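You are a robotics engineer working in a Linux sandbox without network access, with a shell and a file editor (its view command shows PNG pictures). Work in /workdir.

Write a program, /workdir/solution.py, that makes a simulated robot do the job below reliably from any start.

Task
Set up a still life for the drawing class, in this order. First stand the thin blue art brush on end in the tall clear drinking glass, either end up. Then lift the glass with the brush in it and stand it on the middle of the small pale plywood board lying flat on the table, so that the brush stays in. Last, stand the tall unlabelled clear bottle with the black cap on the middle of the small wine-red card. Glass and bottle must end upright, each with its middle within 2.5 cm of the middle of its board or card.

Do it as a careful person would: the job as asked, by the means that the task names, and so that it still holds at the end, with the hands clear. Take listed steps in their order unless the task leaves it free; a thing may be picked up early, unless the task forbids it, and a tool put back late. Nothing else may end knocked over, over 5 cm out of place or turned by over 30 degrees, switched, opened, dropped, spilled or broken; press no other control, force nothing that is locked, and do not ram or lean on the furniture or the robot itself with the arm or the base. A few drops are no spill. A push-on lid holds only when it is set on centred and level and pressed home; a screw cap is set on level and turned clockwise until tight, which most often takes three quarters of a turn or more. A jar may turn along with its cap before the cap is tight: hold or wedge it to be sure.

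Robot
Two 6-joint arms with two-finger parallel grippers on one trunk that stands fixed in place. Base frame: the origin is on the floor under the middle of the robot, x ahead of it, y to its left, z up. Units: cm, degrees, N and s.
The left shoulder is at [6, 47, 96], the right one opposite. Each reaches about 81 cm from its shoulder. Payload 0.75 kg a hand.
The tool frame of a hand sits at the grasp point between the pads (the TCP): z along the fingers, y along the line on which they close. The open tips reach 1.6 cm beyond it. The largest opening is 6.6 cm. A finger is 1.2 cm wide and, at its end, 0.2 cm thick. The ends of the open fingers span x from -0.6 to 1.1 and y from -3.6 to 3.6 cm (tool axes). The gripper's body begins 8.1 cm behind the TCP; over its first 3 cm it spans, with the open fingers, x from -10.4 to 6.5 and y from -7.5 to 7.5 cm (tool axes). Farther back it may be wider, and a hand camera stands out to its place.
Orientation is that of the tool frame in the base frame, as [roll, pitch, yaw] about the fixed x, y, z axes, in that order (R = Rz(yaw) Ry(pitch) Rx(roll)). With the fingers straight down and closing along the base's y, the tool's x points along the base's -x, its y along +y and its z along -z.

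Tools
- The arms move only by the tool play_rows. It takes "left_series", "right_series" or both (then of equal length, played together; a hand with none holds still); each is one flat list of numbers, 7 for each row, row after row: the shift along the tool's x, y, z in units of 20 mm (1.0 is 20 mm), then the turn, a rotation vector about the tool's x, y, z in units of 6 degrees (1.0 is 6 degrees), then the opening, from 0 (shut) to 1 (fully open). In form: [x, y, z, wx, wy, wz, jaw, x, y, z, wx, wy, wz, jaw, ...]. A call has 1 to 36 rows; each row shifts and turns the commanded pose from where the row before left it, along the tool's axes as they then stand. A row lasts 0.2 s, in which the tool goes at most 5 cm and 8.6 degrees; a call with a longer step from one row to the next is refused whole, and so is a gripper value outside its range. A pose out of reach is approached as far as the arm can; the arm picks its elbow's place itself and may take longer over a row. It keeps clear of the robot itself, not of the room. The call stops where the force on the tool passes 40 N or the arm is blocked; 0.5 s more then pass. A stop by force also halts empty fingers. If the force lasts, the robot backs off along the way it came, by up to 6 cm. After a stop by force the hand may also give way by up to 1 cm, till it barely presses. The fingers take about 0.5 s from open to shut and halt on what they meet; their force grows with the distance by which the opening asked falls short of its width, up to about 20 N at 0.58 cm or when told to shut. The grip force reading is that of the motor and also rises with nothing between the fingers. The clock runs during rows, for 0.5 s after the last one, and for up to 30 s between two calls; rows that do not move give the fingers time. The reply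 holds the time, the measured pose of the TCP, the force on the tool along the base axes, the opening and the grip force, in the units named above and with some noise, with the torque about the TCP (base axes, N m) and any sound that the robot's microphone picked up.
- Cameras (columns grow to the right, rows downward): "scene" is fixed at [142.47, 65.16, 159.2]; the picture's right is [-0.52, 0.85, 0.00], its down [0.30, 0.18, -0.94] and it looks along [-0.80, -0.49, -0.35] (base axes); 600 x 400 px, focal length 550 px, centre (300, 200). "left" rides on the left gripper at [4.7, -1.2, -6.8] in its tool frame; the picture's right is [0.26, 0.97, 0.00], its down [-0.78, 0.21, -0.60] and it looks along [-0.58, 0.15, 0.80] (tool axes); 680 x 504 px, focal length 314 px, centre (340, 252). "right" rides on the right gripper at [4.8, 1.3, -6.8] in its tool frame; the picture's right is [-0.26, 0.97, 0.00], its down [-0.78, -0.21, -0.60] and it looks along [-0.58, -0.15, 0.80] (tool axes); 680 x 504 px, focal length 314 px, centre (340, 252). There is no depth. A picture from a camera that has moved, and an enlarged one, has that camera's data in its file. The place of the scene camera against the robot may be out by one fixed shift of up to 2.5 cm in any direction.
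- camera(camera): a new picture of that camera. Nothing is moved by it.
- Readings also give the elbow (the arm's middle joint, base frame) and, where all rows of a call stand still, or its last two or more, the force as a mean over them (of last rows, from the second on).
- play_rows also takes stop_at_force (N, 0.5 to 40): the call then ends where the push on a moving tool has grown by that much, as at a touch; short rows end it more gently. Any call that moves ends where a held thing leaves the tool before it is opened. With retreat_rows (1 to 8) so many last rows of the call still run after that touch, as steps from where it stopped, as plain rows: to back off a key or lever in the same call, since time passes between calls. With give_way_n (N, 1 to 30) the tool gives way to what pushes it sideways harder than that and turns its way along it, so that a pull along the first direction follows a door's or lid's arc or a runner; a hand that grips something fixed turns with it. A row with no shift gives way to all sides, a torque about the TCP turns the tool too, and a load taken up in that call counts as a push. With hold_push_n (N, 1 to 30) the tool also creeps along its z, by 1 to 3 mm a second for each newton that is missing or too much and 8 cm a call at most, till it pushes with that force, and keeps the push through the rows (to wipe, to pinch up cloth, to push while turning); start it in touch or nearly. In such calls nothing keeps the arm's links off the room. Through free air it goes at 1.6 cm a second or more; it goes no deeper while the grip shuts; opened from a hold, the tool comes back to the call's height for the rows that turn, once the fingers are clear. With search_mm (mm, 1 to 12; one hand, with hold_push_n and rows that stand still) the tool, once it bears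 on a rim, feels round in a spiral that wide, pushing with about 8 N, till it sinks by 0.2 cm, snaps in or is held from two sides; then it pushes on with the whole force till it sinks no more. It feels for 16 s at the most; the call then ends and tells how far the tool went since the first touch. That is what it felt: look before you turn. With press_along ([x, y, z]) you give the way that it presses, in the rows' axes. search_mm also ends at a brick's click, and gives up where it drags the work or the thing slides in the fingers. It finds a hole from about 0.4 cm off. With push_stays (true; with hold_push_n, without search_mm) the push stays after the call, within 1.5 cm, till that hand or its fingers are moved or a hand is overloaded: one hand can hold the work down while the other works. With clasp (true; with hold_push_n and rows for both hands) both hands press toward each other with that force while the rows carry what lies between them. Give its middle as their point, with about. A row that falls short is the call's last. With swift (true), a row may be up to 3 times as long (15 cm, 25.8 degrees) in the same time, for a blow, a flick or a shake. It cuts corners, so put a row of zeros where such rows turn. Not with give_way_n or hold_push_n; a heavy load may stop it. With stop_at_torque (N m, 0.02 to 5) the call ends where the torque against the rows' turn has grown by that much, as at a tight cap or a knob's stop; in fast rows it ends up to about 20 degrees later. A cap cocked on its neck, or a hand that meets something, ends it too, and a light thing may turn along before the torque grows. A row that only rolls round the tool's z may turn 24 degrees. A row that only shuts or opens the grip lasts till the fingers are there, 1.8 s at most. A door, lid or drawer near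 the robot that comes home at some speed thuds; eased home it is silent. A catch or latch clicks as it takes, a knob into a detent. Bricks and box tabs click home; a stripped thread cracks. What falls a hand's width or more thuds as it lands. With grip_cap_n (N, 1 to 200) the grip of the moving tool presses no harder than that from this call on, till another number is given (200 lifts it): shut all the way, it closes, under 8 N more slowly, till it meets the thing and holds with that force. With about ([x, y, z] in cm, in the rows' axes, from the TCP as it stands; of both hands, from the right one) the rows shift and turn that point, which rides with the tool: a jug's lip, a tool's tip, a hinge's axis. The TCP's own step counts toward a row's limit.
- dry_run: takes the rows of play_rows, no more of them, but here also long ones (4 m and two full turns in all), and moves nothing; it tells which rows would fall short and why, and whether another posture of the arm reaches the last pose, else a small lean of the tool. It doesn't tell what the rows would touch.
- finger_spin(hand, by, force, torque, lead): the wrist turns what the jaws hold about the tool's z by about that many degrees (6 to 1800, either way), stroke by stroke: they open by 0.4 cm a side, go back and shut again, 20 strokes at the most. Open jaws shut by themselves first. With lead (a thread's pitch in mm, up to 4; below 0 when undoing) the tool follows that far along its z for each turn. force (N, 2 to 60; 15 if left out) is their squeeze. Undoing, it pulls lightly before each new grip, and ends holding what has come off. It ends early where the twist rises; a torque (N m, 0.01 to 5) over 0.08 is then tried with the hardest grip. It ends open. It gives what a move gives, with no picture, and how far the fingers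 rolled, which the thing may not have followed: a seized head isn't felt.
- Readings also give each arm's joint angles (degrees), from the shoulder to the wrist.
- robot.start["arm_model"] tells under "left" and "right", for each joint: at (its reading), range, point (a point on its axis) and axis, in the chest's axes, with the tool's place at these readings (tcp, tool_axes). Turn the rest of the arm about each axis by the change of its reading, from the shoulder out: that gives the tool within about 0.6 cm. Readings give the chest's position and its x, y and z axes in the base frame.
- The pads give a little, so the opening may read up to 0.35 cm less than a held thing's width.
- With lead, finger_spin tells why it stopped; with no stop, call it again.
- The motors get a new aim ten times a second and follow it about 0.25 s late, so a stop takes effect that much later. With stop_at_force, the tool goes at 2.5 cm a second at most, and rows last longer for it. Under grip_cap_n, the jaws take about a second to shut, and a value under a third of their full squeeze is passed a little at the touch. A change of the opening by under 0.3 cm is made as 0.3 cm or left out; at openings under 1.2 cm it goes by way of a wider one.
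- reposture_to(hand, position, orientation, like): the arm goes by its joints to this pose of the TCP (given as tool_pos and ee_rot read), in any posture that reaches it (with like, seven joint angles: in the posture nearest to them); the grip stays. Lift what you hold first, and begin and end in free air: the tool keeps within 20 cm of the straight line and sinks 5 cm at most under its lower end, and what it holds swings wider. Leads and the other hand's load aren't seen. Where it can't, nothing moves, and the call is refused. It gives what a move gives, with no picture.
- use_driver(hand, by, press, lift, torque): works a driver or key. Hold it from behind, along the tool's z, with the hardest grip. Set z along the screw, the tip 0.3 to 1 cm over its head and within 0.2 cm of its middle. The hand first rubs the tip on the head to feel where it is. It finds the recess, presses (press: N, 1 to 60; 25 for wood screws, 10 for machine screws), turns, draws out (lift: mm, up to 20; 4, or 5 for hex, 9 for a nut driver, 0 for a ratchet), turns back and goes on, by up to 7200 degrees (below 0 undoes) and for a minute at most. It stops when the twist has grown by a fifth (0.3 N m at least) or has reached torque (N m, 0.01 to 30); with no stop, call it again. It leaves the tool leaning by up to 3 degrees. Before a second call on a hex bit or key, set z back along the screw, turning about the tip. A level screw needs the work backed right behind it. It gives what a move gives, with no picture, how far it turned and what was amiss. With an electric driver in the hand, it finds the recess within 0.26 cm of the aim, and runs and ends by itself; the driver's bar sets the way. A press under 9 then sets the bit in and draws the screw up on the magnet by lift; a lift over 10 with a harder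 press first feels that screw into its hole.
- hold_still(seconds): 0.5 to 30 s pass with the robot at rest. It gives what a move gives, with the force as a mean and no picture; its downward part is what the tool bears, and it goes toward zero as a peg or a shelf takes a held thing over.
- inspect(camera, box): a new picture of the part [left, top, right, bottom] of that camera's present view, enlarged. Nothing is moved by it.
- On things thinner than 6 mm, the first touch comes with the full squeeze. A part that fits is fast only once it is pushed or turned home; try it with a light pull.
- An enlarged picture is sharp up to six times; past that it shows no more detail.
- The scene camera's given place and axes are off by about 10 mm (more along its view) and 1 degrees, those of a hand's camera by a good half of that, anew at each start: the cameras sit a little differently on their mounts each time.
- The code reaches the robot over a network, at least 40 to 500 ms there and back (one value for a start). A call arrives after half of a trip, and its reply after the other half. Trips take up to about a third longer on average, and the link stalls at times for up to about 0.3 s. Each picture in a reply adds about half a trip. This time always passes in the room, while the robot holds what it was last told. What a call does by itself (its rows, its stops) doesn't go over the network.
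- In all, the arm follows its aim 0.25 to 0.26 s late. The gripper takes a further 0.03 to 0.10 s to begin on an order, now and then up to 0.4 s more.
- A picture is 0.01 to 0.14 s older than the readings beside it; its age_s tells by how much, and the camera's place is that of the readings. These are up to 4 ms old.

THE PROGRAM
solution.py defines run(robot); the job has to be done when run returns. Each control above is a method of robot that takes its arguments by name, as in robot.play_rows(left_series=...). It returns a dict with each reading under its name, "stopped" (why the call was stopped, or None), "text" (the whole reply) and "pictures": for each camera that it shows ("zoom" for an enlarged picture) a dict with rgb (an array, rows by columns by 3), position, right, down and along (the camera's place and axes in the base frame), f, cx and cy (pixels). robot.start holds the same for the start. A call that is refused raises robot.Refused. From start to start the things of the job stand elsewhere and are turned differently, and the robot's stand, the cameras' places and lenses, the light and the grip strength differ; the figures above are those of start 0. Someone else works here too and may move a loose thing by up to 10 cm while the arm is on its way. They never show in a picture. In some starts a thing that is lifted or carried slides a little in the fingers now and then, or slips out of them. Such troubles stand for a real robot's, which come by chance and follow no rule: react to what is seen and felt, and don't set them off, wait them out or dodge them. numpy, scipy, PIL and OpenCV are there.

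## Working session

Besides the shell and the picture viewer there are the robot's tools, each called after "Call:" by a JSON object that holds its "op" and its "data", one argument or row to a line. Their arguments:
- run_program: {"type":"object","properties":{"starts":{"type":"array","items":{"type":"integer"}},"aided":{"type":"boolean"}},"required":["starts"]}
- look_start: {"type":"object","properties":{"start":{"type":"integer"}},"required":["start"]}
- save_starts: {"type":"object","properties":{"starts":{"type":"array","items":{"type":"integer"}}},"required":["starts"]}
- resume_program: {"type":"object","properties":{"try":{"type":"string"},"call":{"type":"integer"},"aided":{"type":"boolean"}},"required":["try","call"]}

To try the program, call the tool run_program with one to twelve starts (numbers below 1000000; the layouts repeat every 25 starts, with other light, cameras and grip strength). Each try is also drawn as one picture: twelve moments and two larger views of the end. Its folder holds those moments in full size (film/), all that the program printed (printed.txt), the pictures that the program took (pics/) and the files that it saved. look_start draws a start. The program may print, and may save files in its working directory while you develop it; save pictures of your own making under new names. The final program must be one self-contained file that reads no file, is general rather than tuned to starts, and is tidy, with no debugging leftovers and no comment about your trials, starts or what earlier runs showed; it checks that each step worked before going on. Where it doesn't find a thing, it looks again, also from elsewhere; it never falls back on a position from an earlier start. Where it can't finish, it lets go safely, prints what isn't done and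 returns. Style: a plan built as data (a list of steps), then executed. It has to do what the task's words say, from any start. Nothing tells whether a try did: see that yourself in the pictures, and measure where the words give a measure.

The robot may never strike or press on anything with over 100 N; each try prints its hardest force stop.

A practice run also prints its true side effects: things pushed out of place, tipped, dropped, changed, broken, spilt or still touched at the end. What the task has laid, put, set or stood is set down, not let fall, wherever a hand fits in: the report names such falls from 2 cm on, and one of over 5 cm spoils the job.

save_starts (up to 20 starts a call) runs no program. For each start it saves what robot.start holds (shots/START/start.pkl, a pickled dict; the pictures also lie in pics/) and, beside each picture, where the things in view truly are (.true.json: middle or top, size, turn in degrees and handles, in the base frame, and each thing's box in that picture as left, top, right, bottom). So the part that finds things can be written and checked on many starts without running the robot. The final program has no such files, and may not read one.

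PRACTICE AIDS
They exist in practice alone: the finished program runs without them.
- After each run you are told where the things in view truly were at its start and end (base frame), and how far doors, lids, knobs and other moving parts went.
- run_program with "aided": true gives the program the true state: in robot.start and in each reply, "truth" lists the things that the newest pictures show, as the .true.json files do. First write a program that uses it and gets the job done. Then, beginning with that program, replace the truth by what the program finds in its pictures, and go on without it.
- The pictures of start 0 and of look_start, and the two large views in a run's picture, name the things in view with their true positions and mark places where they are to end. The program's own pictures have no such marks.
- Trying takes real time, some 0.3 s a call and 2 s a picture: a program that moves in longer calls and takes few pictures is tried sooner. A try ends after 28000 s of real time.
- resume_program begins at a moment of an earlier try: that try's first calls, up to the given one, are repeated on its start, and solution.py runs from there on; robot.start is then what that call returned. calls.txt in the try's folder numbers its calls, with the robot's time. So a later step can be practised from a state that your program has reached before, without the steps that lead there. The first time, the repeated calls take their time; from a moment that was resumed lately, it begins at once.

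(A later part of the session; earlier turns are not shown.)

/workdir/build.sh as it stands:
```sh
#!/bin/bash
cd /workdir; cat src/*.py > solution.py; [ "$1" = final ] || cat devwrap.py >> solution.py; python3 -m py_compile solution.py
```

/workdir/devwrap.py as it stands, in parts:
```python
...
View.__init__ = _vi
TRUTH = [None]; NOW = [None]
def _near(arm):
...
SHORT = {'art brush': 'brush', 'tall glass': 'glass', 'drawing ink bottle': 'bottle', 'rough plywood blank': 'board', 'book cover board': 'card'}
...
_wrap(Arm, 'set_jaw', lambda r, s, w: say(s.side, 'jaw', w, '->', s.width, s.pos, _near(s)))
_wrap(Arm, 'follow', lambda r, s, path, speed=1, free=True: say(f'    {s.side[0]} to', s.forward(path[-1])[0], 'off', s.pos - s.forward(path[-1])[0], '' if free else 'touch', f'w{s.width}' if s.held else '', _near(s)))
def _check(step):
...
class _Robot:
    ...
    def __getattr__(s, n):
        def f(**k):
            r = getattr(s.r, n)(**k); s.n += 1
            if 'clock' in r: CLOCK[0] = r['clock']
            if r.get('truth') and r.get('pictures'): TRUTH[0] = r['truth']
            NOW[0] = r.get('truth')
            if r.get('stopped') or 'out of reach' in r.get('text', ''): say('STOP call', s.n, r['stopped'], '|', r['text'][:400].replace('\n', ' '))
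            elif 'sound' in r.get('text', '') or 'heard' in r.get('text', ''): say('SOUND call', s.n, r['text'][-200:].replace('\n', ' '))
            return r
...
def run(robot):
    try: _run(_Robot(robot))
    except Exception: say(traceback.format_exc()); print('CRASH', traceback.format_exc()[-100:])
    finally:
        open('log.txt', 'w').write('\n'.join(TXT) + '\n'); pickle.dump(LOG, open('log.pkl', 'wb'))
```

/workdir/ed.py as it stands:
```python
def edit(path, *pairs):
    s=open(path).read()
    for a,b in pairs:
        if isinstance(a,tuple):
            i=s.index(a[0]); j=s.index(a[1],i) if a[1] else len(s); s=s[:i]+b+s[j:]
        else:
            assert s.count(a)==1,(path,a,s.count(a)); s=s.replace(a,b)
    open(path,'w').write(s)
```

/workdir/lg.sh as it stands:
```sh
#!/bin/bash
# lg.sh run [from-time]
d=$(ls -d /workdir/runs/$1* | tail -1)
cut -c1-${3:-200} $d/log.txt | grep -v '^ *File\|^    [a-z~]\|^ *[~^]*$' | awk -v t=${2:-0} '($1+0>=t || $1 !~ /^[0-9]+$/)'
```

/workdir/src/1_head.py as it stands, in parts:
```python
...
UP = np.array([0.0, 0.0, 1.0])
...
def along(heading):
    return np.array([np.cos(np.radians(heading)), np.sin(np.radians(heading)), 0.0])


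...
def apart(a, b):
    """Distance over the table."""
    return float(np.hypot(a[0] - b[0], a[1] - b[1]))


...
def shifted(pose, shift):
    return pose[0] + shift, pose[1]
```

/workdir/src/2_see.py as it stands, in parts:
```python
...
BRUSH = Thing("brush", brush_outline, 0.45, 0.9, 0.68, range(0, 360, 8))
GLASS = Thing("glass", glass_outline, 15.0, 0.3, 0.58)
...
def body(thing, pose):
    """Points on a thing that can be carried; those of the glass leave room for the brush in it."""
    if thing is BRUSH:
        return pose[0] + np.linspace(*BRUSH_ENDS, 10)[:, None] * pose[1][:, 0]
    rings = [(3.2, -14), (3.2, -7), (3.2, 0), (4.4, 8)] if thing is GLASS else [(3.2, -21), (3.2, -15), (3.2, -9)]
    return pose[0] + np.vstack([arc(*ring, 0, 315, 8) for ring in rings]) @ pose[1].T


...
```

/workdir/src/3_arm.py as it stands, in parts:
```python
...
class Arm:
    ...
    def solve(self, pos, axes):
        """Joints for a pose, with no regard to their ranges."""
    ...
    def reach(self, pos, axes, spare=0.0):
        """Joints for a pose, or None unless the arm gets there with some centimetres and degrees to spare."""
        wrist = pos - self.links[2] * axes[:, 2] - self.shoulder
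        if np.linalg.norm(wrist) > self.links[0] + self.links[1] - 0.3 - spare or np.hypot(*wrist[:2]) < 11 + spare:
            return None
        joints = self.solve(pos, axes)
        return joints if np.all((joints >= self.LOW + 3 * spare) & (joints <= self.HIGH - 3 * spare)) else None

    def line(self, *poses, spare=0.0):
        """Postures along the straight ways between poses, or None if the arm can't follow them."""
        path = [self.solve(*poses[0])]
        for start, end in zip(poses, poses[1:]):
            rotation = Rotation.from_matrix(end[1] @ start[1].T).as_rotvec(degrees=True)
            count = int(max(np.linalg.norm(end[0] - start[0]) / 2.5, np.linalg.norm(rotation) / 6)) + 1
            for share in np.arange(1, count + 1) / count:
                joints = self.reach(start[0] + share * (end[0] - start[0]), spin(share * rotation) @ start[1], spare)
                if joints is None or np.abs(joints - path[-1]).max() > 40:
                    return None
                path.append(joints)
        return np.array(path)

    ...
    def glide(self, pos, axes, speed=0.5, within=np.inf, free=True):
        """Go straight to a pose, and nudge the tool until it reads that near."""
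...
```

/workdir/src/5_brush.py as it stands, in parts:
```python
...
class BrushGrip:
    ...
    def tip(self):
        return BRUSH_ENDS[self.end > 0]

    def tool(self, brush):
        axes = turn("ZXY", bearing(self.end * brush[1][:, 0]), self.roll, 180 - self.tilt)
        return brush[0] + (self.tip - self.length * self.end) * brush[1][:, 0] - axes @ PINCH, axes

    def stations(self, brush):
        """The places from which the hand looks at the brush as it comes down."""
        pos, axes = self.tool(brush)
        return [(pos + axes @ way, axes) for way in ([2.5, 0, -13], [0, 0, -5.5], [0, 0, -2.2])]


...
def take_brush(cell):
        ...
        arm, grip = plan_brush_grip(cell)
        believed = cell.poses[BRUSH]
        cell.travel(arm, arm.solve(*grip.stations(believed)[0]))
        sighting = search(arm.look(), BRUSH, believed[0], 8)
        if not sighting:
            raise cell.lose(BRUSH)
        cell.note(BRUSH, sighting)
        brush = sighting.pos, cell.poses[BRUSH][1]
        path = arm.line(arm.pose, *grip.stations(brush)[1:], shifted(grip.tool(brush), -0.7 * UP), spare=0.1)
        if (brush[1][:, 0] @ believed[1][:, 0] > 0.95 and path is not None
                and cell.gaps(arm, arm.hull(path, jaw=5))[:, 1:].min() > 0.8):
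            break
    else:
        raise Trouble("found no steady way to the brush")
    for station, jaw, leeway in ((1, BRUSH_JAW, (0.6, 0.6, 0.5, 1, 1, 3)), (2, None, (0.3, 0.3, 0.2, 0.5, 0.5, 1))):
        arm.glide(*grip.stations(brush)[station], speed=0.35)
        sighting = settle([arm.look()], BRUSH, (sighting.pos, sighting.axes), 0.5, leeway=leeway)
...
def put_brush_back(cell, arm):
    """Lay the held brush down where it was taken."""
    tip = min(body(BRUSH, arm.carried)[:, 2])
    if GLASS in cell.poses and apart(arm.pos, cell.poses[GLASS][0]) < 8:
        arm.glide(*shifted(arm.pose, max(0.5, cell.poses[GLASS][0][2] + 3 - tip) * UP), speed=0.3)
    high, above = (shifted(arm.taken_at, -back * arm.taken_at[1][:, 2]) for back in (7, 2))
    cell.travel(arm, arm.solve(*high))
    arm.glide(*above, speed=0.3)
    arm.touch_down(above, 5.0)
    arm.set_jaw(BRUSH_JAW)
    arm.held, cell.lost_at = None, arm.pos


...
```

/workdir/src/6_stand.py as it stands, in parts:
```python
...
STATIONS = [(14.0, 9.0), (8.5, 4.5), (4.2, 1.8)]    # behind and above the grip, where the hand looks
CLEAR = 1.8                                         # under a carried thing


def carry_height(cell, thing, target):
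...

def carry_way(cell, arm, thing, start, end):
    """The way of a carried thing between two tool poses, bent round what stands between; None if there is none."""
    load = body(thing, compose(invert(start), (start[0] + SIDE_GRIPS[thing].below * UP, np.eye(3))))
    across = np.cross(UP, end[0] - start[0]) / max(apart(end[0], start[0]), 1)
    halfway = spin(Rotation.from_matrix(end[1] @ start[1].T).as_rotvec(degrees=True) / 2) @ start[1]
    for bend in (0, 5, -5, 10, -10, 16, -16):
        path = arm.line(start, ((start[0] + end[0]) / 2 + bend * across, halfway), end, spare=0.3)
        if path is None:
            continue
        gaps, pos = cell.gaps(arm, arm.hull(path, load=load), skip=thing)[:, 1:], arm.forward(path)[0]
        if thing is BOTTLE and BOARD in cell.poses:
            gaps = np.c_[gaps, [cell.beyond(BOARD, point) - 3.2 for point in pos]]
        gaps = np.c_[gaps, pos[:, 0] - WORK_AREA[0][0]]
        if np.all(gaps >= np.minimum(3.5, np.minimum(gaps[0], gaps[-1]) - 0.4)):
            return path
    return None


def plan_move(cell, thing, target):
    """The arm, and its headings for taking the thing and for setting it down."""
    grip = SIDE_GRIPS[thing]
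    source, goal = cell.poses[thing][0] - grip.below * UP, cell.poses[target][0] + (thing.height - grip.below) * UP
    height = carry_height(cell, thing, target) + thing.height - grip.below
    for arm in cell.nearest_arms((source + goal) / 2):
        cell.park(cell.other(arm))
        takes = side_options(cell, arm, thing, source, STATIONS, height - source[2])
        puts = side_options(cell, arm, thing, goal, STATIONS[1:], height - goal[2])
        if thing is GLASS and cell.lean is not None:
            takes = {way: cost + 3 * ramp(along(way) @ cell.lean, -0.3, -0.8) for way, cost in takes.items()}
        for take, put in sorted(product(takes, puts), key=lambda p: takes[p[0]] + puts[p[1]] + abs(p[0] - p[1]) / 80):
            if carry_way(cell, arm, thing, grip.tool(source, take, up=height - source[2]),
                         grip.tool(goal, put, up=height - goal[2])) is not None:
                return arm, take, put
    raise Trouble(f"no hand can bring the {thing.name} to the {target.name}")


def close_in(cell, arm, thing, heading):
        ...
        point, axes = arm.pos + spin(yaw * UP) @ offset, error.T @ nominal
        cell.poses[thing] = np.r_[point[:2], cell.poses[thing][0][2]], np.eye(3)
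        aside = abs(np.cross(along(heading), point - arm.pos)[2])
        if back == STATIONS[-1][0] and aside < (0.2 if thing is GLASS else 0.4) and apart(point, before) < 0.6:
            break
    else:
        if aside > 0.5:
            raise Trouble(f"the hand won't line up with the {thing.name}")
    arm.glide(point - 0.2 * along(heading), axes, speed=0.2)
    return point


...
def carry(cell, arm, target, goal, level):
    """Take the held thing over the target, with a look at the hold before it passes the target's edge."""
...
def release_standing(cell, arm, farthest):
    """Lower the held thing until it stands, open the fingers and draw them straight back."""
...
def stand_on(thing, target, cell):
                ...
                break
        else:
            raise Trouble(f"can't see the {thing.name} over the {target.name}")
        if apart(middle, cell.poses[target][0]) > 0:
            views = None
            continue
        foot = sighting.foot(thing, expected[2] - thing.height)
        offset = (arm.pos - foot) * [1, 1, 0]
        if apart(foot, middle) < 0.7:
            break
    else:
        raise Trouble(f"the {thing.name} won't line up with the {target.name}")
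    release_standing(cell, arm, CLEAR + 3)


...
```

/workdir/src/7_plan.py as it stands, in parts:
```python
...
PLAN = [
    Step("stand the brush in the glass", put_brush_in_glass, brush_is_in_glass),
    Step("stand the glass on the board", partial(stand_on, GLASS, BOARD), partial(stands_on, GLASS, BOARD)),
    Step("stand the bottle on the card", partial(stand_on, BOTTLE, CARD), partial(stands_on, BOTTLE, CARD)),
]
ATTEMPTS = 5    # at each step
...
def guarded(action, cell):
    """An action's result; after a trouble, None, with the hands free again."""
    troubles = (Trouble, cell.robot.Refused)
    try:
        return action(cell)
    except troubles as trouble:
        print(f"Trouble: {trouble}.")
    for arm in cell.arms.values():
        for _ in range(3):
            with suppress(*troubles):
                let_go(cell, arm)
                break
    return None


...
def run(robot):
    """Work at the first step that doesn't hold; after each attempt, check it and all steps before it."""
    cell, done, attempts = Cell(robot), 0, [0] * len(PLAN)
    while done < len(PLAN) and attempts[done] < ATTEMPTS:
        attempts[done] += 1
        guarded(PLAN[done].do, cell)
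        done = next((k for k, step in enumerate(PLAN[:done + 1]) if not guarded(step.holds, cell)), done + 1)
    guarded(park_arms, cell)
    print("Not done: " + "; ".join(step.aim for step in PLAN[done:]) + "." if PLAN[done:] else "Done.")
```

```bash
cd /workdir && ./lg.sh 018_start9 140 165 | grep -v "CHECK\| -> [TF]" | awk '/touch/{n++; if(n%3)next} {print}' | head -95
```

```text
  140     l to [ 30.02  47.01 115.71] off [-0.19 -0.02  0.38]   
  140 move glass right 67 69
  146     r to [ 40.78 -34.99 110.5 ] off [ 0.07 -0.12  0.04]   
  146   v15 glass near 0.68 [ 45.86 -21.92 103.04] lean [3.6 2.2] place [ 46.7 -21.4 104.2]  true [ 47.5 -22.   97.5]
  150     r to [ 42.94 -29.45 104.89] off [-0.07 -0.05 -0.11]   brush[ 47.8 -20.4 102.3] glass[ 47.5 -22.   97.5]
  150   v16 glass near 0.69 [ 46.28 -20.89 103.09] lean [2.2 1.2] place [ 46.6 -20.7 103.6]  true [ 47.5 -22.   97.5]
  152     r to [ 44.5  -24.63 101.81] off [ 0.11 -0.06  0.08]   brush[ 47.8 -20.4 102.3] glass[ 47.5 -22.   97.5]
  152   v17 glass near 0.78 [ 46.23 -21.15 103.77] lean [2.9 2.4] place [ 46.4 -21.  104.3]  true [ 47.5 -22.   97.5]
  155     r to [ 45.98 -21.37 100.46] off [-0.03 -0.05  0.04]   brush[ 47.8 -20.4 102.3] glass[ 47.5 -22.   97.5]
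  157 right jaw 0 -> 6.17 [ 46.   -21.39 100.47] brush[ 47.9 -20.4 102.3] glass[ 47.5 -22.   97.5]
  157   v18 glass near 0.72 [ 46.33 -20.9  103.92] lean [2.7 2.8] place [ 46.5 -20.8 104.3]  true [ 47.5 -22.   97.5]
  160     r to [ 46.05 -21.38 104.05] off [-0.14  0.13 -0.28]  w6.23 brush[ 47.5 -20.2 102.3] glass[ 47.2 -21.8  97.5]
  162     r to [ 46.05 -21.38 104.05] off [ 0.18 -0.21 -0.22]  w6.23 brush[ 47.8 -20.6 102.4] glass[ 47.5 -22.2  97.6]
  163     r to [ 46.05 -21.38 104.05] off [ 0.    0.13 -0.03]  w6.23 brush[ 47.7 -20.2 102.6] glass[ 47.4 -21.8  97.8]
  163   v19 glass near 0.74 [ 46.2  -21.03 104.37] lean [2.3 2.3] place [ 46.4 -20.8 104.7]  true [ 47.4 -21.8  97.8]
  163 TROUBLE the glass has slid in the fingers
  165 right jaw 0 -> 6.23 [ 46.04 -21.24 104.02] brush[ 47.7 -20.2 102.6] glass[ 47.4 -21.8  97.8]
  169     r to [ 46.04 -21.24 102.82] off [-0.15  0.18  0.93] touch w6.23 brush[ 47.5 -20.1 102.3] glass[ 47.3 -21.7  97.5]
  170 right jaw 6.6 -> 6.59 [ 45.83 -21.08 103.13] brush[ 47.3 -20.1 102.3] glass[ 47.4 -21.6  97.5]
  172     r to [ 44.59 -23.81 103.43] off [-0.12 -0.12  0.2 ]   brush[ 47.3 -20.1 102.3] glass[ 47.4 -21.6  97.5]
  175     r to [ 42.32 -28.82 107.63] off [-0.15  0.09  0.2 ]   brush[ 47.3 -20.1 102.3] glass[ 47.4 -21.6  97.5]
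  177     r to [ 40.56 -32.25 108.83] off [0.06 0.   0.17]   
  179     r to [ 38.45 -36.99 111.97] off [ 0.02 -0.06  0.17]   
  182     r to [ 38.47 -37.05 124.14] off [ 0.13 -0.17 -0.17]   
  184     r to [ 40.79 -37.7  117.09] off [-0.05  0.2   0.04]   
  184   v20 glass near 0.77 [ 46.18 -22.21 103.06] lean [3.3 1.8] place [ 47.3 -21.6 104.1]  true [ 47.4 -21.6  97.5]
  191     r to [ 30.37 -24.63 118.5 ] off [-0.06  0.06 -0.08]   
  191   v21 glass near 0.73 [ 48.11 -22.89 106.15] lean [-2.6  0.9] place [ 47.3 -22.6 105.2]  true [ 47.4 -21.6  97.5]
  191   v[21, 20] brush 0.74 ends [[46.7, -22.0, 91.2], [45.7, -16.3, 113.0]] true [ 47.3 -20.1 102.3]
  191 DO stand the glass on the board
  191 move glass right 68 69
  198     r to [ 40.94 -33.67 110.5 ] off [ 0.15 -0.06  0.05]   
  198   v22 glass near 0.72 [ 45.75 -21.46 103.04] lean [3.4 2.6] place [ 46.5 -20.9 104.3]  true [ 47.4 -21.6  97.5]
  201     r to [ 43.03 -29.04 104.89] off [-0.11  0.02 -0.03]   brush[ 47.3 -20.1 102.3] glass[ 47.4 -21.6  97.5]
  201   v23 glass near 0.72 [ 45.95 -20.95 103.24] lean [1.2 0.8] place [ 46.1 -20.8 103.5]  true [ 47.4 -21.6  97.5]
  204     r to [ 44.31 -24.75 101.9 ] off [-0.04 -0.05 -0.23]   brush[ 47.3 -20.1 102.3] glass[ 47.4 -21.6  97.5]
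  204   v24 glass near 0.80 [ 46.06 -20.78 103.71] lean [2.5 2.4] place [ 46.2 -20.6 104.3]  true [ 47.4 -21.6  97.5]
  207     r to [ 45.81 -21.   100.42] off [0.18 0.08 0.16]   brush[ 47.5 -19.9 102.3] glass[ 47.4 -21.4  97.5]
  208 right jaw 0 -> 6.21 [ 46.04 -20.83 100.61] brush[ 47.7 -19.8 102.3] glass[ 47.5 -21.4  97.5]
  208   v25 glass near 0.75 [ 46.35 -20.35 103.95] lean [2.8 2.7] place [ 46.5 -20.2 104.3]  true [ 47.5 -21.4  97.5]
  211     r to [ 46.07 -20.81 104.18] off [-0.08  0.14 -0.6 ]  w6.21 brush[ 47.5 -19.6 105.3] glass[ 47.3 -21.2 100.5]
  212     r to [ 46.07 -20.81 104.18] off [ 0.26 -0.24 -0.18]  w6.21 brush[ 47.9 -20.  105.7] glass[ 47.7 -21.6 100.9]
  214     r to [ 46.07 -20.81 104.18] off [-0.   0.2  0.1]  w6.21 brush[ 47.6 -19.6 106. ] glass[ 47.4 -21.1 101.2]
  214   v26 glass near 0.70 [ 46.38 -20.14 107.64] lean [2.5 2.2] place [ 46.5 -20.  108. ]  true [ 47.4 -21.1 101.2]
  218     r to [ 49.96  -8.49 104.18] off [-0.2  -0.11 -0.02]  w6.21 brush[ 51.3  -7.6 105.7] glass[ 51.2  -9.2 100.9]
  218   v27 glass near 0.68 [ 50.04  -8.17 107.54] lean [2.4 2.6] place [ 50.2  -8.  107.9]  true [ 51.2  -9.2 100.9]
  225     l to [ 43.37   9.97 117.61] off [ 0.05 -0.05 -0.02]   
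  225   v28 board near 0.78 [50.77 -8.35 91.83] lean [-0.9 -0.5] place [50.3 -8.7 91.9]  true [50.4 -8.6 90.9]
  225   v28 glass near 0.70 [ 50.46  -8.58 108.75] lean [-0.3  0.3] place [ 50.4  -8.5 108.6]  true [ 51.2  -9.2 101. ]
  229     r to [ 49.81  -8.6  102.95] off [-0.02  0.12 -0.04] touch w6.21 brush[ 51.4  -7.5 104.4] glass[51.2 -9.1 99.7]
  233     r to [ 49.81  -8.6  102.05] off [-0.06  0.05  0.46] touch w6.21 brush[ 51.4  -7.6 104.1] glass[51.2 -9.2 99.3]
  235 right jaw 6.6 -> 6.59 [ 49.74  -8.55 102.52] brush[ 51.2  -7.6 104.1] glass[51.2 -9.2 99.3]
  237     r to [ 48.62 -11.33 102.82] off [ 0.15 -0.03  0.18]   brush[ 50.2  -8.7 104.1] glass[ 50.8 -10.1  99.3]
  240     r to [ 46.57 -16.44 107.02] off [-0.01  0.03  0.27]   brush[ 50.2  -8.7 104.1] glass[ 50.8 -10.1  99.3]
  242     r to [ 43.54 -26.55 116.4 ] off [-0.14 -0.02  0.48]   
  242   v29 glass near 0.80 [ 48.69 -10.28 105.18] lean [2.5 2.2] place [ 49.4  -9.7 106.4]  true [ 50.8 -10.1  99.3]
  249     r to [ 34.09 -11.59 120.3 ] off [-0.22  0.28 -0.2 ]   
  249   v30 glass near 0.61 [ 50.93 -11.02 108.1 ] lean [-2.9 -1. ] place [ 50.  -11.3 106.9]  true [ 50.8 -10.1  99.3]
  249   v[30, 29] brush 0.57 ends [[50.8, -9.7, 93.1], [48.2, -3.8, 114.6]] true [ 50.2  -8.7 104.1]
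  251     r to [ 32.08  -9.43 116.77] off [-0.03  0.05 -0.37]   
  251   v31 board near 0.88 [51.88 -9.27 93.07] lean [-2.2  0.3] place [50.7 -9.1 92.1]  true [50.4 -8.6 90.9]
  251   v31 glass near 0.68 [ 49.07 -10.06 107.38] lean [-1.3 -0.2] place [ 48.7 -10.1 106.8]  true [ 50.8 -10.1  99.3]
  251 DO stand the bottle on the card
  256     r to [ 30.06 -47.02 115.75] off [-0.09  0.05  0.48]   
  256 move bottle left -60 -65
  259     l to [ 48.22  36.28 118.9 ] off [0.05 0.23 0.44]   
  259   v32 bottle near 0.76 [ 55.41  23.94 112.08] lean [-1.4 -0.7] place [ 55.1  23.8 112.1]  true [ 55.   24.6 101.4]
  262     l to [ 50.96  31.2  114.16] off [-0.02  0.01 -0.03]   bottle[ 55.   24.6 101.4]
  262   v33 bottle near 0.77 [ 55.02  24.46 112.53] lean [-1.9 -0.1] place [ 54.8  24.4 112.3]  true [ 55.   24.6 101.4]
  264     l to [ 52.91  28.11 111.86] off [-0.04 -0.1   0.01]   bottle[ 55.   24.6 101.4]
  264   v34 bottle near 0.72 [ 54.99  24.48 112.5 ] lean [-2.1  0. ] place [ 54.8  24.5 112.3]  true [ 55.   24.6 101.4]
  267     l to [ 54.95  24.68 110.05] off [ 0.01 -0.04 -0.09]   bottle[ 55.   24.6 101.4]
  269 left jaw 0 -> 2.91 [ 55.02  24.58 109.98] bottle[ 55.   24.6 101.4]
  269   v35 bottle near 0.56 [ 54.97  24.51 112.48] lean [-2.2  0.4] place [ 54.9  24.5 112.3]  true [ 55.   24.6 101.4]
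  272     l to [ 55.05  24.58 112.12] off [ 0.05 -0.12 -0.65]  w2.87 bottle[ 55.1  24.6 102.9]
  273     l to [ 55.05  24.58 112.12] off [ 0.07 -0.   -0.27]  w2.87 bottle[ 55.2  24.6 103.3]
  273   v36 bottle near 0.55 [ 55.06  24.45 114.31] lean [-2.8 -0.1] place [ 54.9  24.4 114.2]  true [ 55.2  24.6 103.3]
  278     l to [ 54.35   9.9  112.21] off [0.11 0.06 0.26]  w2.87 bottle[ 54.5   9.9 103.8]
  278   v37 bottle near 0.55 [ 54.39   9.91 114.88] lean [-2.4  0.1] place [ 54.3   9.9 114.8]  true [ 54.5   9.9 103.8]
  287     r to [ 38.9   -2.34 120.75] off [ 0.07  0.14 -0.31]   
  287   v38 card near 0.82 [53.74 13.7  91.53] lean [-1.  -1.1] place [53.1 13.  90.8]  true [54.1 10.7 90.1]
  287   v38 bottle near 0.63 [ 53.67   8.07 115.57] lean [-2.  -1.7] place [ 53.3   7.7 114.5]  true [ 54.5   9.9 103.8]
  290     l to [ 53.88  10.65 112.2 ] off [ 0.25  0.14 -0.47]  w2.87 bottle[ 54.2  10.8 103.1]
  290   v39 bottle near 0.56 [ 54.03  10.7  114.19] lean [-2.7 -0.4] place [ 53.9  10.7 114.1]  true [ 54.2  10.8 103.1]
  290   v40 card near 0.83 [53.71 13.66 91.61] lean [-1.2 -1.1] place [53.  13.  90.9]  true [54.1 10.7 90.1]
  290   v40 bottle near 0.57 [ 53.55   9.07 114.69] lean [-1.9 -1.9] place [ 53.2   8.7 113.5]  true [ 54.2  10.8 103.1]
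  295     l to [ 54.14  10.78 110.61] off [-0.05  0.18  0.23] touch w2.87 bottle[ 54.2  11.  102.2]
  299     l to [ 54.14  10.78 109.71] off [-0.09  0.23  0.67] touch w2.87 bottle[ 54.2  11.  101.7]
  303 left jaw 6.6 -> 6.55 [ 54.08  11.1  110.44] bottle[ 54.5  11.  101.7]
  304     l to [ 52.85  13.84 110.74] off [-0.08  0.16  0.21]   bottle[ 54.5  11.  101.7]
  307     l to [ 50.61  18.86 114.94] off [-0.18  0.12  0.31]   bottle[ 54.5  11.  101.7]
  309     r to [ 33.88 -15.63 119.59] off [-0.13 -0.01 -0.15]   
  309   v41 glass near 0.64 [ 50.19  -7.56 109.03] lean [-2.2 -3.5] place [ 49.5  -8.6 107.6]  true [ 50.8 -10.1  99.3]
  316     r to [ 46.86 -28.72 117.22] off [ 0.13 -0.02  0.24]   
  316   v42 glass near 0.82 [ 52.11 -11.3  105.8 ] lean [-0.1  2.3] place [ 52.1 -10.7 106.8]  true [ 50.8 -10.1  99.3]
```

```bash
cd /workdir && ./lg.sh 018_start14 50 165 | grep -v "touch\|  l to" | head -70
```

```text
   50     r to [ 50.64 -40.31 104.3 ] off [0.   0.07 0.07]   
   50   v7 brush near 0.86 [ 63.77 -33.57  89.63] lean [1.3 0.5] place [ 64.2 -33.4  90.1]  true [ 62.1 -34.4  90.5]
   50 brush grip right BrushGrip(end=1, length=20.0, tilt=25, roll=8)
   53     r to [ 51.8  -39.69 102.16] off [ 0.02 -0.13 -0.22]   
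   53   v8 brush near 0.87 [ 60.4  -35.46  90.65] lean [-0.3 -0.1] place [ 60.3 -35.5  90.6]  true [ 62.1 -34.4  90.5]
   55     r to [ 52.72 -39.    96.68] off [0.05 0.09 0.03]   brush[ 62.1 -34.4  90.5]
   55   v9 settle brush 0.60 [ 60.09 -35.73  90.44] yaw 18.6 lean [-0.1  0. ] true [ 62.1 -34.4  90.5]
   57 right jaw 2.6 -> 2.61 [ 52.8  -38.77  96.62] brush[ 62.1 -34.4  90.5]
   59     r to [ 53.57 -38.37  93.51] off [-0.05  0.12  0.07]   brush[ 62.1 -34.4  90.5]
   59   v10 settle brush 0.54 [ 59.9  -35.84  90.35] yaw 18.3 lean [-0.   0.1] true [ 62.1 -34.4  90.5]
   61     r to [ 54.23 -38.1   92.93] off [ 0.19 -0.08  0.08]   brush[ 62.1 -34.4  90.5]
   66 right jaw 1.5 -> 1.5 [ 54.34 -38.39  92.46] brush[ 62.1 -34.4  90.5]
   68 right jaw 0 -> 0.27 [ 54.35 -38.34  92.41] brush[ 62.2 -34.5  90.5]
   70     r to [ 52.08 -39.87  97.75] off [-0.14 -0.27 -0.17]  w0.27 brush[ 59.9 -36.5  95.5]
   80     r to [ 61.76 -26.14 127.64] off [-0.22  0.39  0.14]  w0.27 brush[ 61.1 -26.4 117.2] glass[ 60.3 -24.4  97.5]
   80 TROUBLE the right arm can't get to [ 62. -26. 128.]
   81 right jaw 0 -> 0.27 [ 61.55 -25.76 127.78] brush[ 61.1 -26.4 117.3] glass[ 60.3 -24.4  97.5]
   81 TROUBLE the right arm can't get to [ 62. -26. 128.]
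   83 right jaw 0 -> 0.27 [ 61.55 -25.75 127.78] brush[ 61.1 -26.4 117.3] glass[ 60.3 -24.4  97.5]
   83 TROUBLE the right arm can't get to [ 62. -26. 128.]
   84 right jaw 0 -> 0.27 [ 61.55 -25.75 127.78] brush[ 61.1 -26.4 117.3] glass[ 60.3 -24.4  97.5]
   84 TROUBLE the right arm can't get to [ 62. -26. 128.]
   84 CHECK stand the brush in the glass
   87     r to [ 57.29 -44.6  117.1 ] off [ 0.3  -0.47 -0.14]  w0.27 brush[ 58.4 -43.2 107.6]
   87   v11 glass near 0.62 [ 61.63 -25.45 106.47] lean [-0.9 -1.8] place [ 61.4 -26.  105.6]  true [ 60.3 -24.4  97.5]
   94     r to [ 44.33 -27.31 118.5 ] off [-0.2   0.07 -0.05]  w0.27 brush[ 52.6 -26.9 114.9]
   94   v12 glass near 0.35 [ 69.26 -23.85 105.61] lean [-0.8 -0.2] place [ 69.  -23.9 105.2] NO true [ 60.3 -24.4  97.5]
   94   v12 glass wide 0.18 [ 62.79   6.28 104.13] lean [0.6 0.7] place [ 63.    6.5 104.8] NO true [ 60.3 -24.4  97.5]
   99     r to [ 44.26 -13.72 111.92] off [0.04 0.16 0.13]  w0.27 brush[ 51.9 -19.3 112.4]
   99   v13 glass near 0.30 [ 58.6  -19.68 105.05] lean [0.8 1.4] place [ 58.7 -19.4 105.1] NO true [ 60.3 -24.4  97.5]
   99   v13 glass wide 0.25 [ 37.85 -46.01 103.6 ] lean [ 0.2 -1.6] place [ 37.9 -46.3 104.6] NO true [ 60.3 -24.4  97.5]
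  105     r to [ 44.61 -40.8  111.92] off [-0.04 -0.06  0.19]  w0.27 brush[ 50.4 -33.9 111.3]
  105   v14 glass near 0.33 [ 61.91 -25.37 106.89] lean [-1.6 -1.4] place [ 61.7 -25.6 105.8] NO true [ 60.3 -24.4  97.5]
  105   v14 glass wide 0.19 [ 52.66  23.79 106.57] lean [ 0.5 -1.2] place [ 52.7  23.6 105.2] NO true [ 60.3 -24.4  97.5]
  113     r to [ 53.46 -22.68 118.26] off [-0.02  0.36 -0.13]  w0.27 brush[ 52.6 -23.6 109.2] glass[ 60.3 -24.4  97.5]
  113   v15 glass near 0.41 [ 60.3  -23.36 105.51] lean [1.  2.6] place [ 60.6 -22.5 105.6] NO true [ 60.3 -24.4  97.5]
  113   v15 glass wide 0.40 [ 60.32 -23.38 105.51] lean [1.  2.5] place [ 60.7 -22.5 105.6] NO true [ 60.3 -24.4  97.5]
  113   -> False
  113 DO stand the brush in the glass
  120     r to [ 25.32 -31.82 137.97] off [-0.55 -0.46  0.29]  w0.27 brush[ 24.3 -34.1 129. ]
  120   v16 brush wide 0.21 [ 45.   -30.3   90.45] lean [0. 0.] place [ 45.  -30.3  90.4] NO true [ 24.3 -34.1 129. ]
  127   v17 brush wide 0.25 [36.    4.8  90.45] lean [0. 0.] place [36.   4.8 90.4] NO true [ 24.3 -34.1 129. ]
  132     r to [ 27.78 -15.34 132.05] off [ 0.57  0.02 -0.79]  w0.27 brush[ 30.  -16.9 121.9]
  132   v18 brush wide 0.20 [51.3  -1.5  90.45] lean [0. 0.] place [51.3 -1.5 90.4] NO true [ 30.  -16.8 121.7]
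  136   v19 brush wide 0.23 [ 73.8  -58.2   90.45] lean [0. 0.] place [ 73.8 -58.2  90.4] NO true [ 30.  -16.8 121.7]
  142     r to [ 32.02 -25.39 125.86] off [ 0.29 -0.15  0.05]  w0.3 brush[ 33.2 -27.8 117.5]
  142   v20 brush wide 0.27 [ 60.74 -45.63  90.66] lean [-0.2  0.2] place [ 60.6 -45.5  90.5] NO true [ 33.2 -27.8 117.5]
  146   v21 brush wide 0.25 [36.   25.5  90.45] lean [0. 0.] place [36.  25.5 90.4] NO true [ 33.2 -27.8 117.5]
  146   v22 brush wide 0.25 [38.7  53.4  90.45] lean [0. 0.] place [38.7 53.4 90.4] NO true [ 33.2 -27.8 117.5]
  161     r to [ 47.32 -52.14 125.86] off [ 0.   -0.6   0.26]  w0.3 brush[ 48.5 -50.8 116.7]
  161   v23 brush wide 0.20 [ 58.5  -20.4   90.45] lean [0. 0.] place [ 58.5 -20.4  90.4] NO true [ 48.5 -50.8 116.7]
  169   v24 brush wide 0.25 [37.8  39.   90.45] lean [0. 0.] place [37.8 39.  90.4] NO true [ 48.5 -50.8 116.7]
  173     r to [ 54.52 -36.03 125.12] off [ 0.01 -0.03 -0.08]  w0.3 brush[ 55.3 -34.1 115.4]
  173   v25 brush wide 0.16 [59.4   2.1  90.45] lean [0. 0.] place [59.4  2.1 90.4] NO true [ 55.4 -34.1 115.4]
  182   v26 brush wide 0.25 [ 36.   -33.    90.45] lean [0. 0.] place [ 36.  -33.   90.4] NO true [ 55.4 -34.1 115.4]
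  186     r to [ 41.64 -62.69 130.11] off [-0.07 -0.31  0.19]  w0.3 brush[ 41.5 -64.  120.8]
  186   v27 brush wide 0.19 [ 54.   -49.2   90.45] lean [0. 0.] place [ 54.  -49.2  90.4] NO true [ 41.5 -64.  120.8]
  191   v28 brush wide 0.25 [36.   -0.6  90.45] lean [0. 0.] place [36.  -0.6 90.4] NO true [ 41.5 -64.  120.8]
  191   v29 brush wide 0.25 [38.7  53.4  90.45] lean [0. 0.] place [38.7 53.4 90.4] NO true [ 41.5 -64.  120.8]
  191 TROUBLE can't find the brush
  195 right jaw 0 -> 0.3 [ 41.52 -63.01 130.31] brush[ 41.5 -64.  120.8]
  204     r to [ 51.7  -40.12  98.64] off [-0.45  0.4  -0.4 ]  w0.3 brush[ 59.2 -36.1  96. ]
  206     r to [ 53.59 -38.85  94.19] off [-0.08  0.16  0.19]  w0.3 brush[ 61.5 -35.1  92.3]
  215 right jaw 2.6 -> 2.46 [ 53.41 -38.42  92.51] brush[ 61.6 -35.5  90.5]
  217     r to [ 51.9  -39.49  96.05] off [-0.29 -0.21 -0.29]   brush[ 61.6 -35.5  90.5]
  219     r to [ 49.83 -40.96 101.35] off [ 0.05 -0.22  0.08]   
  223     r to [ 49.88 -41.18 113.43] off [-0.   -0.19 -0.  ]   
  224 right jaw 6.6 -> 6.6 [ 49.86 -41.39 113.44] 
  224 CHECK stand the brush in the glass
  226     r to [ 44.3  -36.75 115.42] off [-0.18  0.31  0.02]   
```

```bash
cd /workdir && head -c 600 runs/018_start9/calls.txt; echo; awk '$0 ~ /15[4-9]\.|16[0-3]\./' runs/018_start9/calls.txt | cut -c1-220 | head -12; ./lg.sh 018_start9 316 150 | grep -v "touch\| [rl] to" | head -24
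```

```text
1 6.0 s play_rows
2 6.1 s camera
3 19.9 s play_rows
4 20.0 s camera
5 28.1 s play_rows
6 28.2 s camera
7 35.2 s play_rows
8 35.4 s camera
9 38.0 s play_rows
10 38.1 s camera
11 41.1 s play_rows
12 41.3 s camera
13 44.4 s play_rows
14 44.5 s camera
15 47.5 s play_rows
16 50.3 s play_rows
17 50.4 s camera
18 53.1 s play_rows
19 53.3 s camera
20 55.0 s play_rows
21 56.7 s play_rows
22 56.8 s camera
23 58.2 s play_rows
24 59.4 s play_rows
25 60.6 s play_rows
26 61.9 s play_rows
27 63.1 s play_rows
28 64.4 s play_rows
29 65.6 s play_rows
30 66.8 s play_rows
31 68.1 s play_rows
32 69.3 s play_rows
3
63 155.0 s play_rows
64 156.7 s play_rows
65 156.8 s camera
66 160.3 s play_rows
67 161.5 s play_rows
68 162.8 s play_rows
69 162.9 s camera
  316   v42 glass near 0.82 [ 52.11 -11.3  105.8 ] lean [-0.1  2.3] place [ 52.1 -10.7 106.8]  true [ 50.8 -10.1  99.3]
  316   v[42, 41] brush 0.77 ends [[50.9, -11.5, 92.9], [48.3, -5.6, 114.5]] true [ 50.2  -8.7 104.1]
  316   -> True
  316 CHECK stand the glass on the board
  319   v43 board near 0.83 [52.13 -9.72 90.59] lean [-0.1  2.3] place [52.1 -8.5 91.5]  true [50.4 -8.6 90.9]
  319   v43 glass near 0.71 [ 49.58 -10.73 107.44] lean [-0.8  0.5] place [ 49.4 -10.6 107.5]  true [ 50.8 -10.1  99.3]
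  319   -> False
  319 DO stand the glass on the board
  326 move glass right 12 13
  332   v44 glass near 0.66 [ 49.22  -7.57 108.68] lean [-1.8 -3.1] place [ 48.9  -8.1 107.7]  true [ 50.8 -10.1  99.3]
  335   v45 glass near 0.67 [ 49.09  -7.7  108.12] lean [-2. -3.] place [ 48.8  -8.1 107.4]  true [ 50.8 -10.1  99.3]
  338   v46 glass near 0.70 [ 49.14  -7.86 107.64] lean [-1.5 -2.4] place [ 49.   -8.  107.3]  true [ 50.8 -10.1  99.3]
  342 right jaw 0 -> 6.14 [ 49.23  -7.93 103.97] brush[ 50.3  -8.6 104.1] glass[ 50.8 -10.1  99.3]
  342   v47 glass near 0.72 [ 49.27  -8.   107.4 ] lean [-1.5 -1.4] place [ 49.2  -8.1 107.2]  true [ 50.8 -10.1  99.3]
  346   v48 glass near 0.69 [ 49.3   -7.92 109.01] lean [-2.1 -0.8] place [ 49.2  -8.  108.8]  true [ 50.9 -10.  100.9]
  348   v49 glass near 0.69 [ 49.92  -8.56 108.9 ] lean [-1.8 -2.1] place [ 49.8  -8.7 108.6]  true [ 51.5 -10.5 100.8]
  354   v50 board near 0.89 [50.73 -8.21 91.67] lean [-0.7 -0.4] place [50.3 -8.4 91.8]  true [50.4 -8.6 90.9]
  354   v50 glass near 0.77 [ 50.84 -10.18 108.59] lean [-0.8 -0.6] place [ 50.6 -10.4 108.8]  true [ 51.6 -10.5 100.9]
  356   v51 glass near 0.71 [ 48.72  -6.99 109.89] lean [-2.3 -2.3] place [ 48.6  -7.1 109.6]  true [ 50.4  -8.9 101.8]
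  359   v52 glass near 0.70 [ 48.67  -6.9  109.33] lean [-2.9 -2.5] place [ 48.5  -7.  108.9]  true [ 50.4  -8.8 101.3]
  359   v53 board near 0.87 [50.75 -8.22 91.54] lean [-1.5 -0.9] place [49.8 -8.7 91.8]  true [50.4 -8.6 90.9]
  359   v53 glass near 0.74 [ 49.83  -8.33 109.13] lean [-1.2 -0.1] place [ 49.4  -8.4 109.2]  true [ 50.4  -8.8 101.3]
  372 right jaw 6.6 -> 6.59 [ 48.63  -6.62 103.83] brush[ 49.9  -7.3 104.1] glass[50.7 -8.6 99.3]
  376 CHECK stand the brush in the glass
```

```bash
cd /workdir && export OMP_NUM_THREADS=1 && python3 - <<'EOF'
from ed import edit
edit('src/3_arm.py',
('''        """Postures along the straight ways between poses, or None if the arm can't follow them."""
        path = [self.solve(*poses[0])]
''','''        """Postures along the straight ways between poses, or None if the arm can't follow them."""
        path = [self.reach(*poses[0], spare) if spare else self.solve(*poses[0])]
        if path[0] is None:
            return None
'''))
edit('src/5_brush.py',
("path = arm.line(arm.pose, *grip.stations(brush)[1:], shifted(grip.tool(brush), -0.7 * UP), spare=0.1)","path = arm.line(arm.pose, *grip.stations(brush)[1:], shifted(grip.tool(brush), -0.9 * UP))"),
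(("    tip = min(body(BRUSH, arm.carried)","    high, above"),'''    tip = min(body(BRUSH, arm.carried), key=lambda point: point[2])
    if GLASS in cell.poses and apart(tip, cell.poses[GLASS][0]) < 5 and tip[2] < cell.poses[GLASS][0][2] + 1:
        arm.glide(*shifted(arm.pose, (cell.poses[GLASS][0][2] + 2 - tip[2]) * UP), speed=0.3)
'''))
edit('src/6_stand.py',
("        path = arm.line(start, ((start[0] + end[0]) / 2 + bend * across, halfway), end, spare=0.3)","        path = arm.line(start, ((start[0] + end[0]) / 2 + bend * across, halfway), end, spare=spare)"),
("def carry_way(cell, arm, thing, start, end):","def carry_way(cell, arm, thing, start, end, spare=0.0):"),
("                         grip.tool(goal, put, up=height - goal[2])) is not None:","                         grip.tool(goal, put, up=height - goal[2]), spare=0.4) is not None:"),
("arm.glide(point - 0.2 * along(heading), axes, speed=0.2)","arm.glide(point - 0.5 * along(heading), axes, speed=0.2)"),
("""        if apart(foot, middle) < 0.7:
            break
""","""        if apart(foot, middle) < 1.2:
            break
"""),
("    release_standing(cell, arm, CLEAR + 3)\n","    carry(cell, arm, target, (middle + offset + DRAG * along(put), axes), level)\n    release_standing(cell, arm, CLEAR + 3)\n"),
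("CLEAR = 1.8                                         # under a carried thing\n","CLEAR = 1.8                                         # under a carried thing\nDRAG = 0.3                                          # how far the open fingers may draw it back with them\n"))
edit('src/7_plan.py',
("    while done < len(PLAN) and attempts[done] < ATTEMPTS:\n","    while done < len(PLAN) and attempts[done] < ATTEMPTS:\n"))
edit('devwrap.py',("f'w{s.width}' if s.held else ''","f'w{s.width} f{FORCE[0].get(s.side + \"_finger_force\")}' if s.held else ''"),
("            NOW[0] = r.get('truth')\n","            NOW[0] = r.get('truth'); FORCE[0] = r\n"),("TRUTH = [None];","TRUTH = [None]; FORCE = [{}];"))
EOF
./build.sh; python3 p2.py | tail -n +26; python3 p1.py | cut -c1-200
```

```text
0 brush [ 63.4  -30.19] 131 glass [ 45.2 -28.2] right BrushGrip(end=1, length=16.6, tilt=-5, roll=-16) strain 0.79 room 3.6 entry 0.02 58 t0.6 | r -2 5 t0.0 | l -67 -68 t0.1
1 brush [ 63.11 -24.23] -154 glass [ 44.5 -21.1] right BrushGrip(end=-1, length=16.0, tilt=5, roll=8) strain 0.33 room 3.1 entry 0.02 66 t0.3 | r 69 72 t0.1 | l -48 -60 t0.1
2 brush [ 63.05 -23.5 ] -144 glass [ 43.6 -31.9] right BrushGrip(end=-1, length=16.0, tilt=5, roll=8) strain 0.60 room 3.2 entry 0.10 62 t0.4 | r -6 11 t0.1 | l -6 -6 t0.0
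3 brush [ 63.91 -32.95] -150 glass [ 45.2 -25.3] right BrushGrip(end=-1, length=16.0, tilt=15, roll=0) strain 0.00 room 5.3 entry 0.02 61 t0.4 | r 1 12 t0.1 | l -51 -69 t0.1
4 brush [ 62.25 -32.42] 53 glass [ 55.5 -14.7] right BrushGrip(end=1, length=16.6, tilt=15, roll=0) strain 0.05 room 11.4 entry 0.35 57 t0.3 | r 68 69 t0.0 | l -49 -51 t0.1
5 brush [ 68.13 -28.45] 129 glass [ 52.7 -10.8] right BrushGrip(end=-1, length=16.0, tilt=5, roll=16) strain 0.86 room 4.0 entry 0.02 70 t0.3 | r 66 64 t0.0 | l -51 -57 t0.0
6 brush [ 61.78 -22.68] -133 glass [ 46.  -25.1] right BrushGrip(end=-1, length=17.8, tilt=25, roll=16) strain 0.00 room 2.5 entry 0.02 61 t0.4 | r 1 9 t0.1 | l -61 -68 t0.1
7 brush [ 57.62 -37.45] -7 glass [ 48.7 -19.4] right BrushGrip(end=1, length=16.6, tilt=15, roll=0) strain 0.00 room 6.2 entry 0.02 65 t0.4 | r 5 8 t0.1 | l -8 -5 t0.0
8 brush [ 63.95 -36.87] 73 glass [ 54.9 -26.7] right BrushGrip(end=1, length=16.6, tilt=25, roll=-8) strain 0.00 room 5.4 entry 0.09 47 t0.4 | r 58 62 t0.0 | l -52 -62 t0.0
9 brush [ 53.23 -43.23] 115 glass [ 47.5 -22. ] right BrushGrip(end=-1, length=16.0, tilt=-5, roll=0) strain 0.00 room 5.3 entry 0.02 63 t0.7 | r 3 6 t0.1 | l 3 -2 t0.1
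10 brush [ 47.64 -20.54] 32 glass [42.6 -5.2] right BrushGrip(end=1, length=16.6, tilt=15, roll=0) strain 0.00 room 6.7 entry 0.02 81 t0.3 | l -20 -13 t0.0 | l -43 -48 t0.1
11 brush [ 55.57 -30.41] -20 glass [ 49.9 -11.7] right BrushGrip(end=1, length=16.6, tilt=15, roll=0) strain 0.00 room 5.2 entry 0.06 63 t0.4 | r 74 78 t0.0 | l 7 5 t0.0
12 brush [ 61.55 -40.3 ] 89 glass [ 51.8 -29.8] right BrushGrip(end=1, length=16.6, tilt=15, roll=-8) strain 0.53 room 4.6 entry 0.02 53 t0.7 | r -7 0 t0.1 | l -64 -64 t0.1
13 brush [ 61.09 -24.11] -142 glass [59.  -7.5] right BrushGrip(end=-1, length=16.0, tilt=5, roll=0) strain 0.03 room 10.5 entry 0.84 61 t0.2 | l -32 -14 t0.0 | l 14 11 t0.1
14 brush [ 59.39 -35.44] 21 glass [ 60.3 -24.4] right BrushGrip(end=1, length=16.6, tilt=15, roll=8) strain 0.00 room 4.4 entry 0.31 47 t0.2 | r -5 4 t0.1 | l 3 -0 t0.0
15 brush [ 55.41 -23.89] 59 glass [55.6 -5.3] right BrushGrip(end=1, length=16.6, tilt=5, roll=0) strain 0.20 room 8.1 entry 0.70 64 t0.2 | l -26 -8 t0.0 | l 19 11 t0.1
16 brush [ 56.95 -44.98] 97 glass [ 46.3 -26.8] right BrushGrip(end=1, length=16.6, tilt=5, roll=-8) strain 0.04 room 9.7 entry 0.02 59 t0.7 | r -1 5 t0.1 | l -61 -70 t0.1
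17 brush [ 55.5  -20.23] -82 glass [ 43.3 -22.7] right BrushGrip(end=-1, length=17.8, tilt=15, roll=-8) strain 0.01 room 4.9 entry 0.02 65 t0.7 | r 68 68 t0.0 | l 9 10 t0.1
18 brush [ 59.45 -11.02] -83 glass [ 50.7 -12.7] right BrushGrip(end=-1, length=17.8, tilt=25, roll=-8) strain 0.79 room 2.8 entry 0.89 62 t0.4 | r 66 67 t0.0 | l -41 -44 t0.1
19 brush [ 65.54 -44.46] 132 glass [ 44.5 -35.4] right BrushGrip(end=-1, length=17.8, tilt=5, roll=0) strain 0.75 room 4.0 entry 0.02 49 t0.6 | r 52 64 t0.1 | l -68 -75 t0.1
20 brush [ 63.33 -26.65] -129 glass [ 44.7 -23.2] right BrushGrip(end=-1, length=16.0, tilt=15, roll=0) strain 0.00 room 6.0 entry 0.02 64 t0.5 | r 4 4 t0.1 | l -67 -69 t0.1
21 brush [ 66.28 -38.5 ] 174 glass [ 49.2 -25.1] right BrushGrip(end=-1, length=16.0, tilt=5, roll=8) strain 0.00 room 5.8 entry 0.02 59 t0.4 | r 62 71 t0.1 | l -64 -71 t0.1
22 brush [ 63.76 -37.36] 152 glass [ 56.6 -16.5] right BrushGrip(end=-1, length=16.0, tilt=15, roll=0) strain 0.00 room 4.5 entry 0.26 55 t0.4 | r 66 65 t0.0 | l -48 -55 t0.1
23 brush [ 45.82 -33.12] 27 glass [ 58.1 -18.2] right BrushGrip(end=1, length=16.6, tilt=5, roll=0) strain 0.00 room 8.6 entry 0.06 53 t0.4 | r 1 7 t0.0 | l -50 -62 t0.1
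24 brush [ 61.8  -35.31] -131 glass [ 43.2 -38. ] right BrushGrip(end=-1, length=16.0, tilt=15, roll=8) strain 0.00 room 3.0 entry 0.10 54 t0.6 | r 49 67 t0.1 | l -6 -9 t0.1
```

```bash
cd /workdir && python3 - <<'EOF'
from ed import edit
edit('src/7_plan.py',
("""    try:
        return action(cell)
""","""    try:
        if not any(arm.held for arm in cell.arms.values()):
            return action(cell)
"""))
edit('devwrap.py',("    finally:\n","""    finally:
        T = {SHORT.get(t['name']): t['centre'] for t in (robot.camera(camera='scene').get('truth') or [])} if robot.start.get('truth') else {}
        if all(n in T for n in SHORT.values()): print(f"OFF glass {apart(T['glass'], T['board']):.1f} bottle {apart(T['bottle'], T['card']):.1f}")
"""))
EOF
./build.sh && echo built
```

```text
built
```

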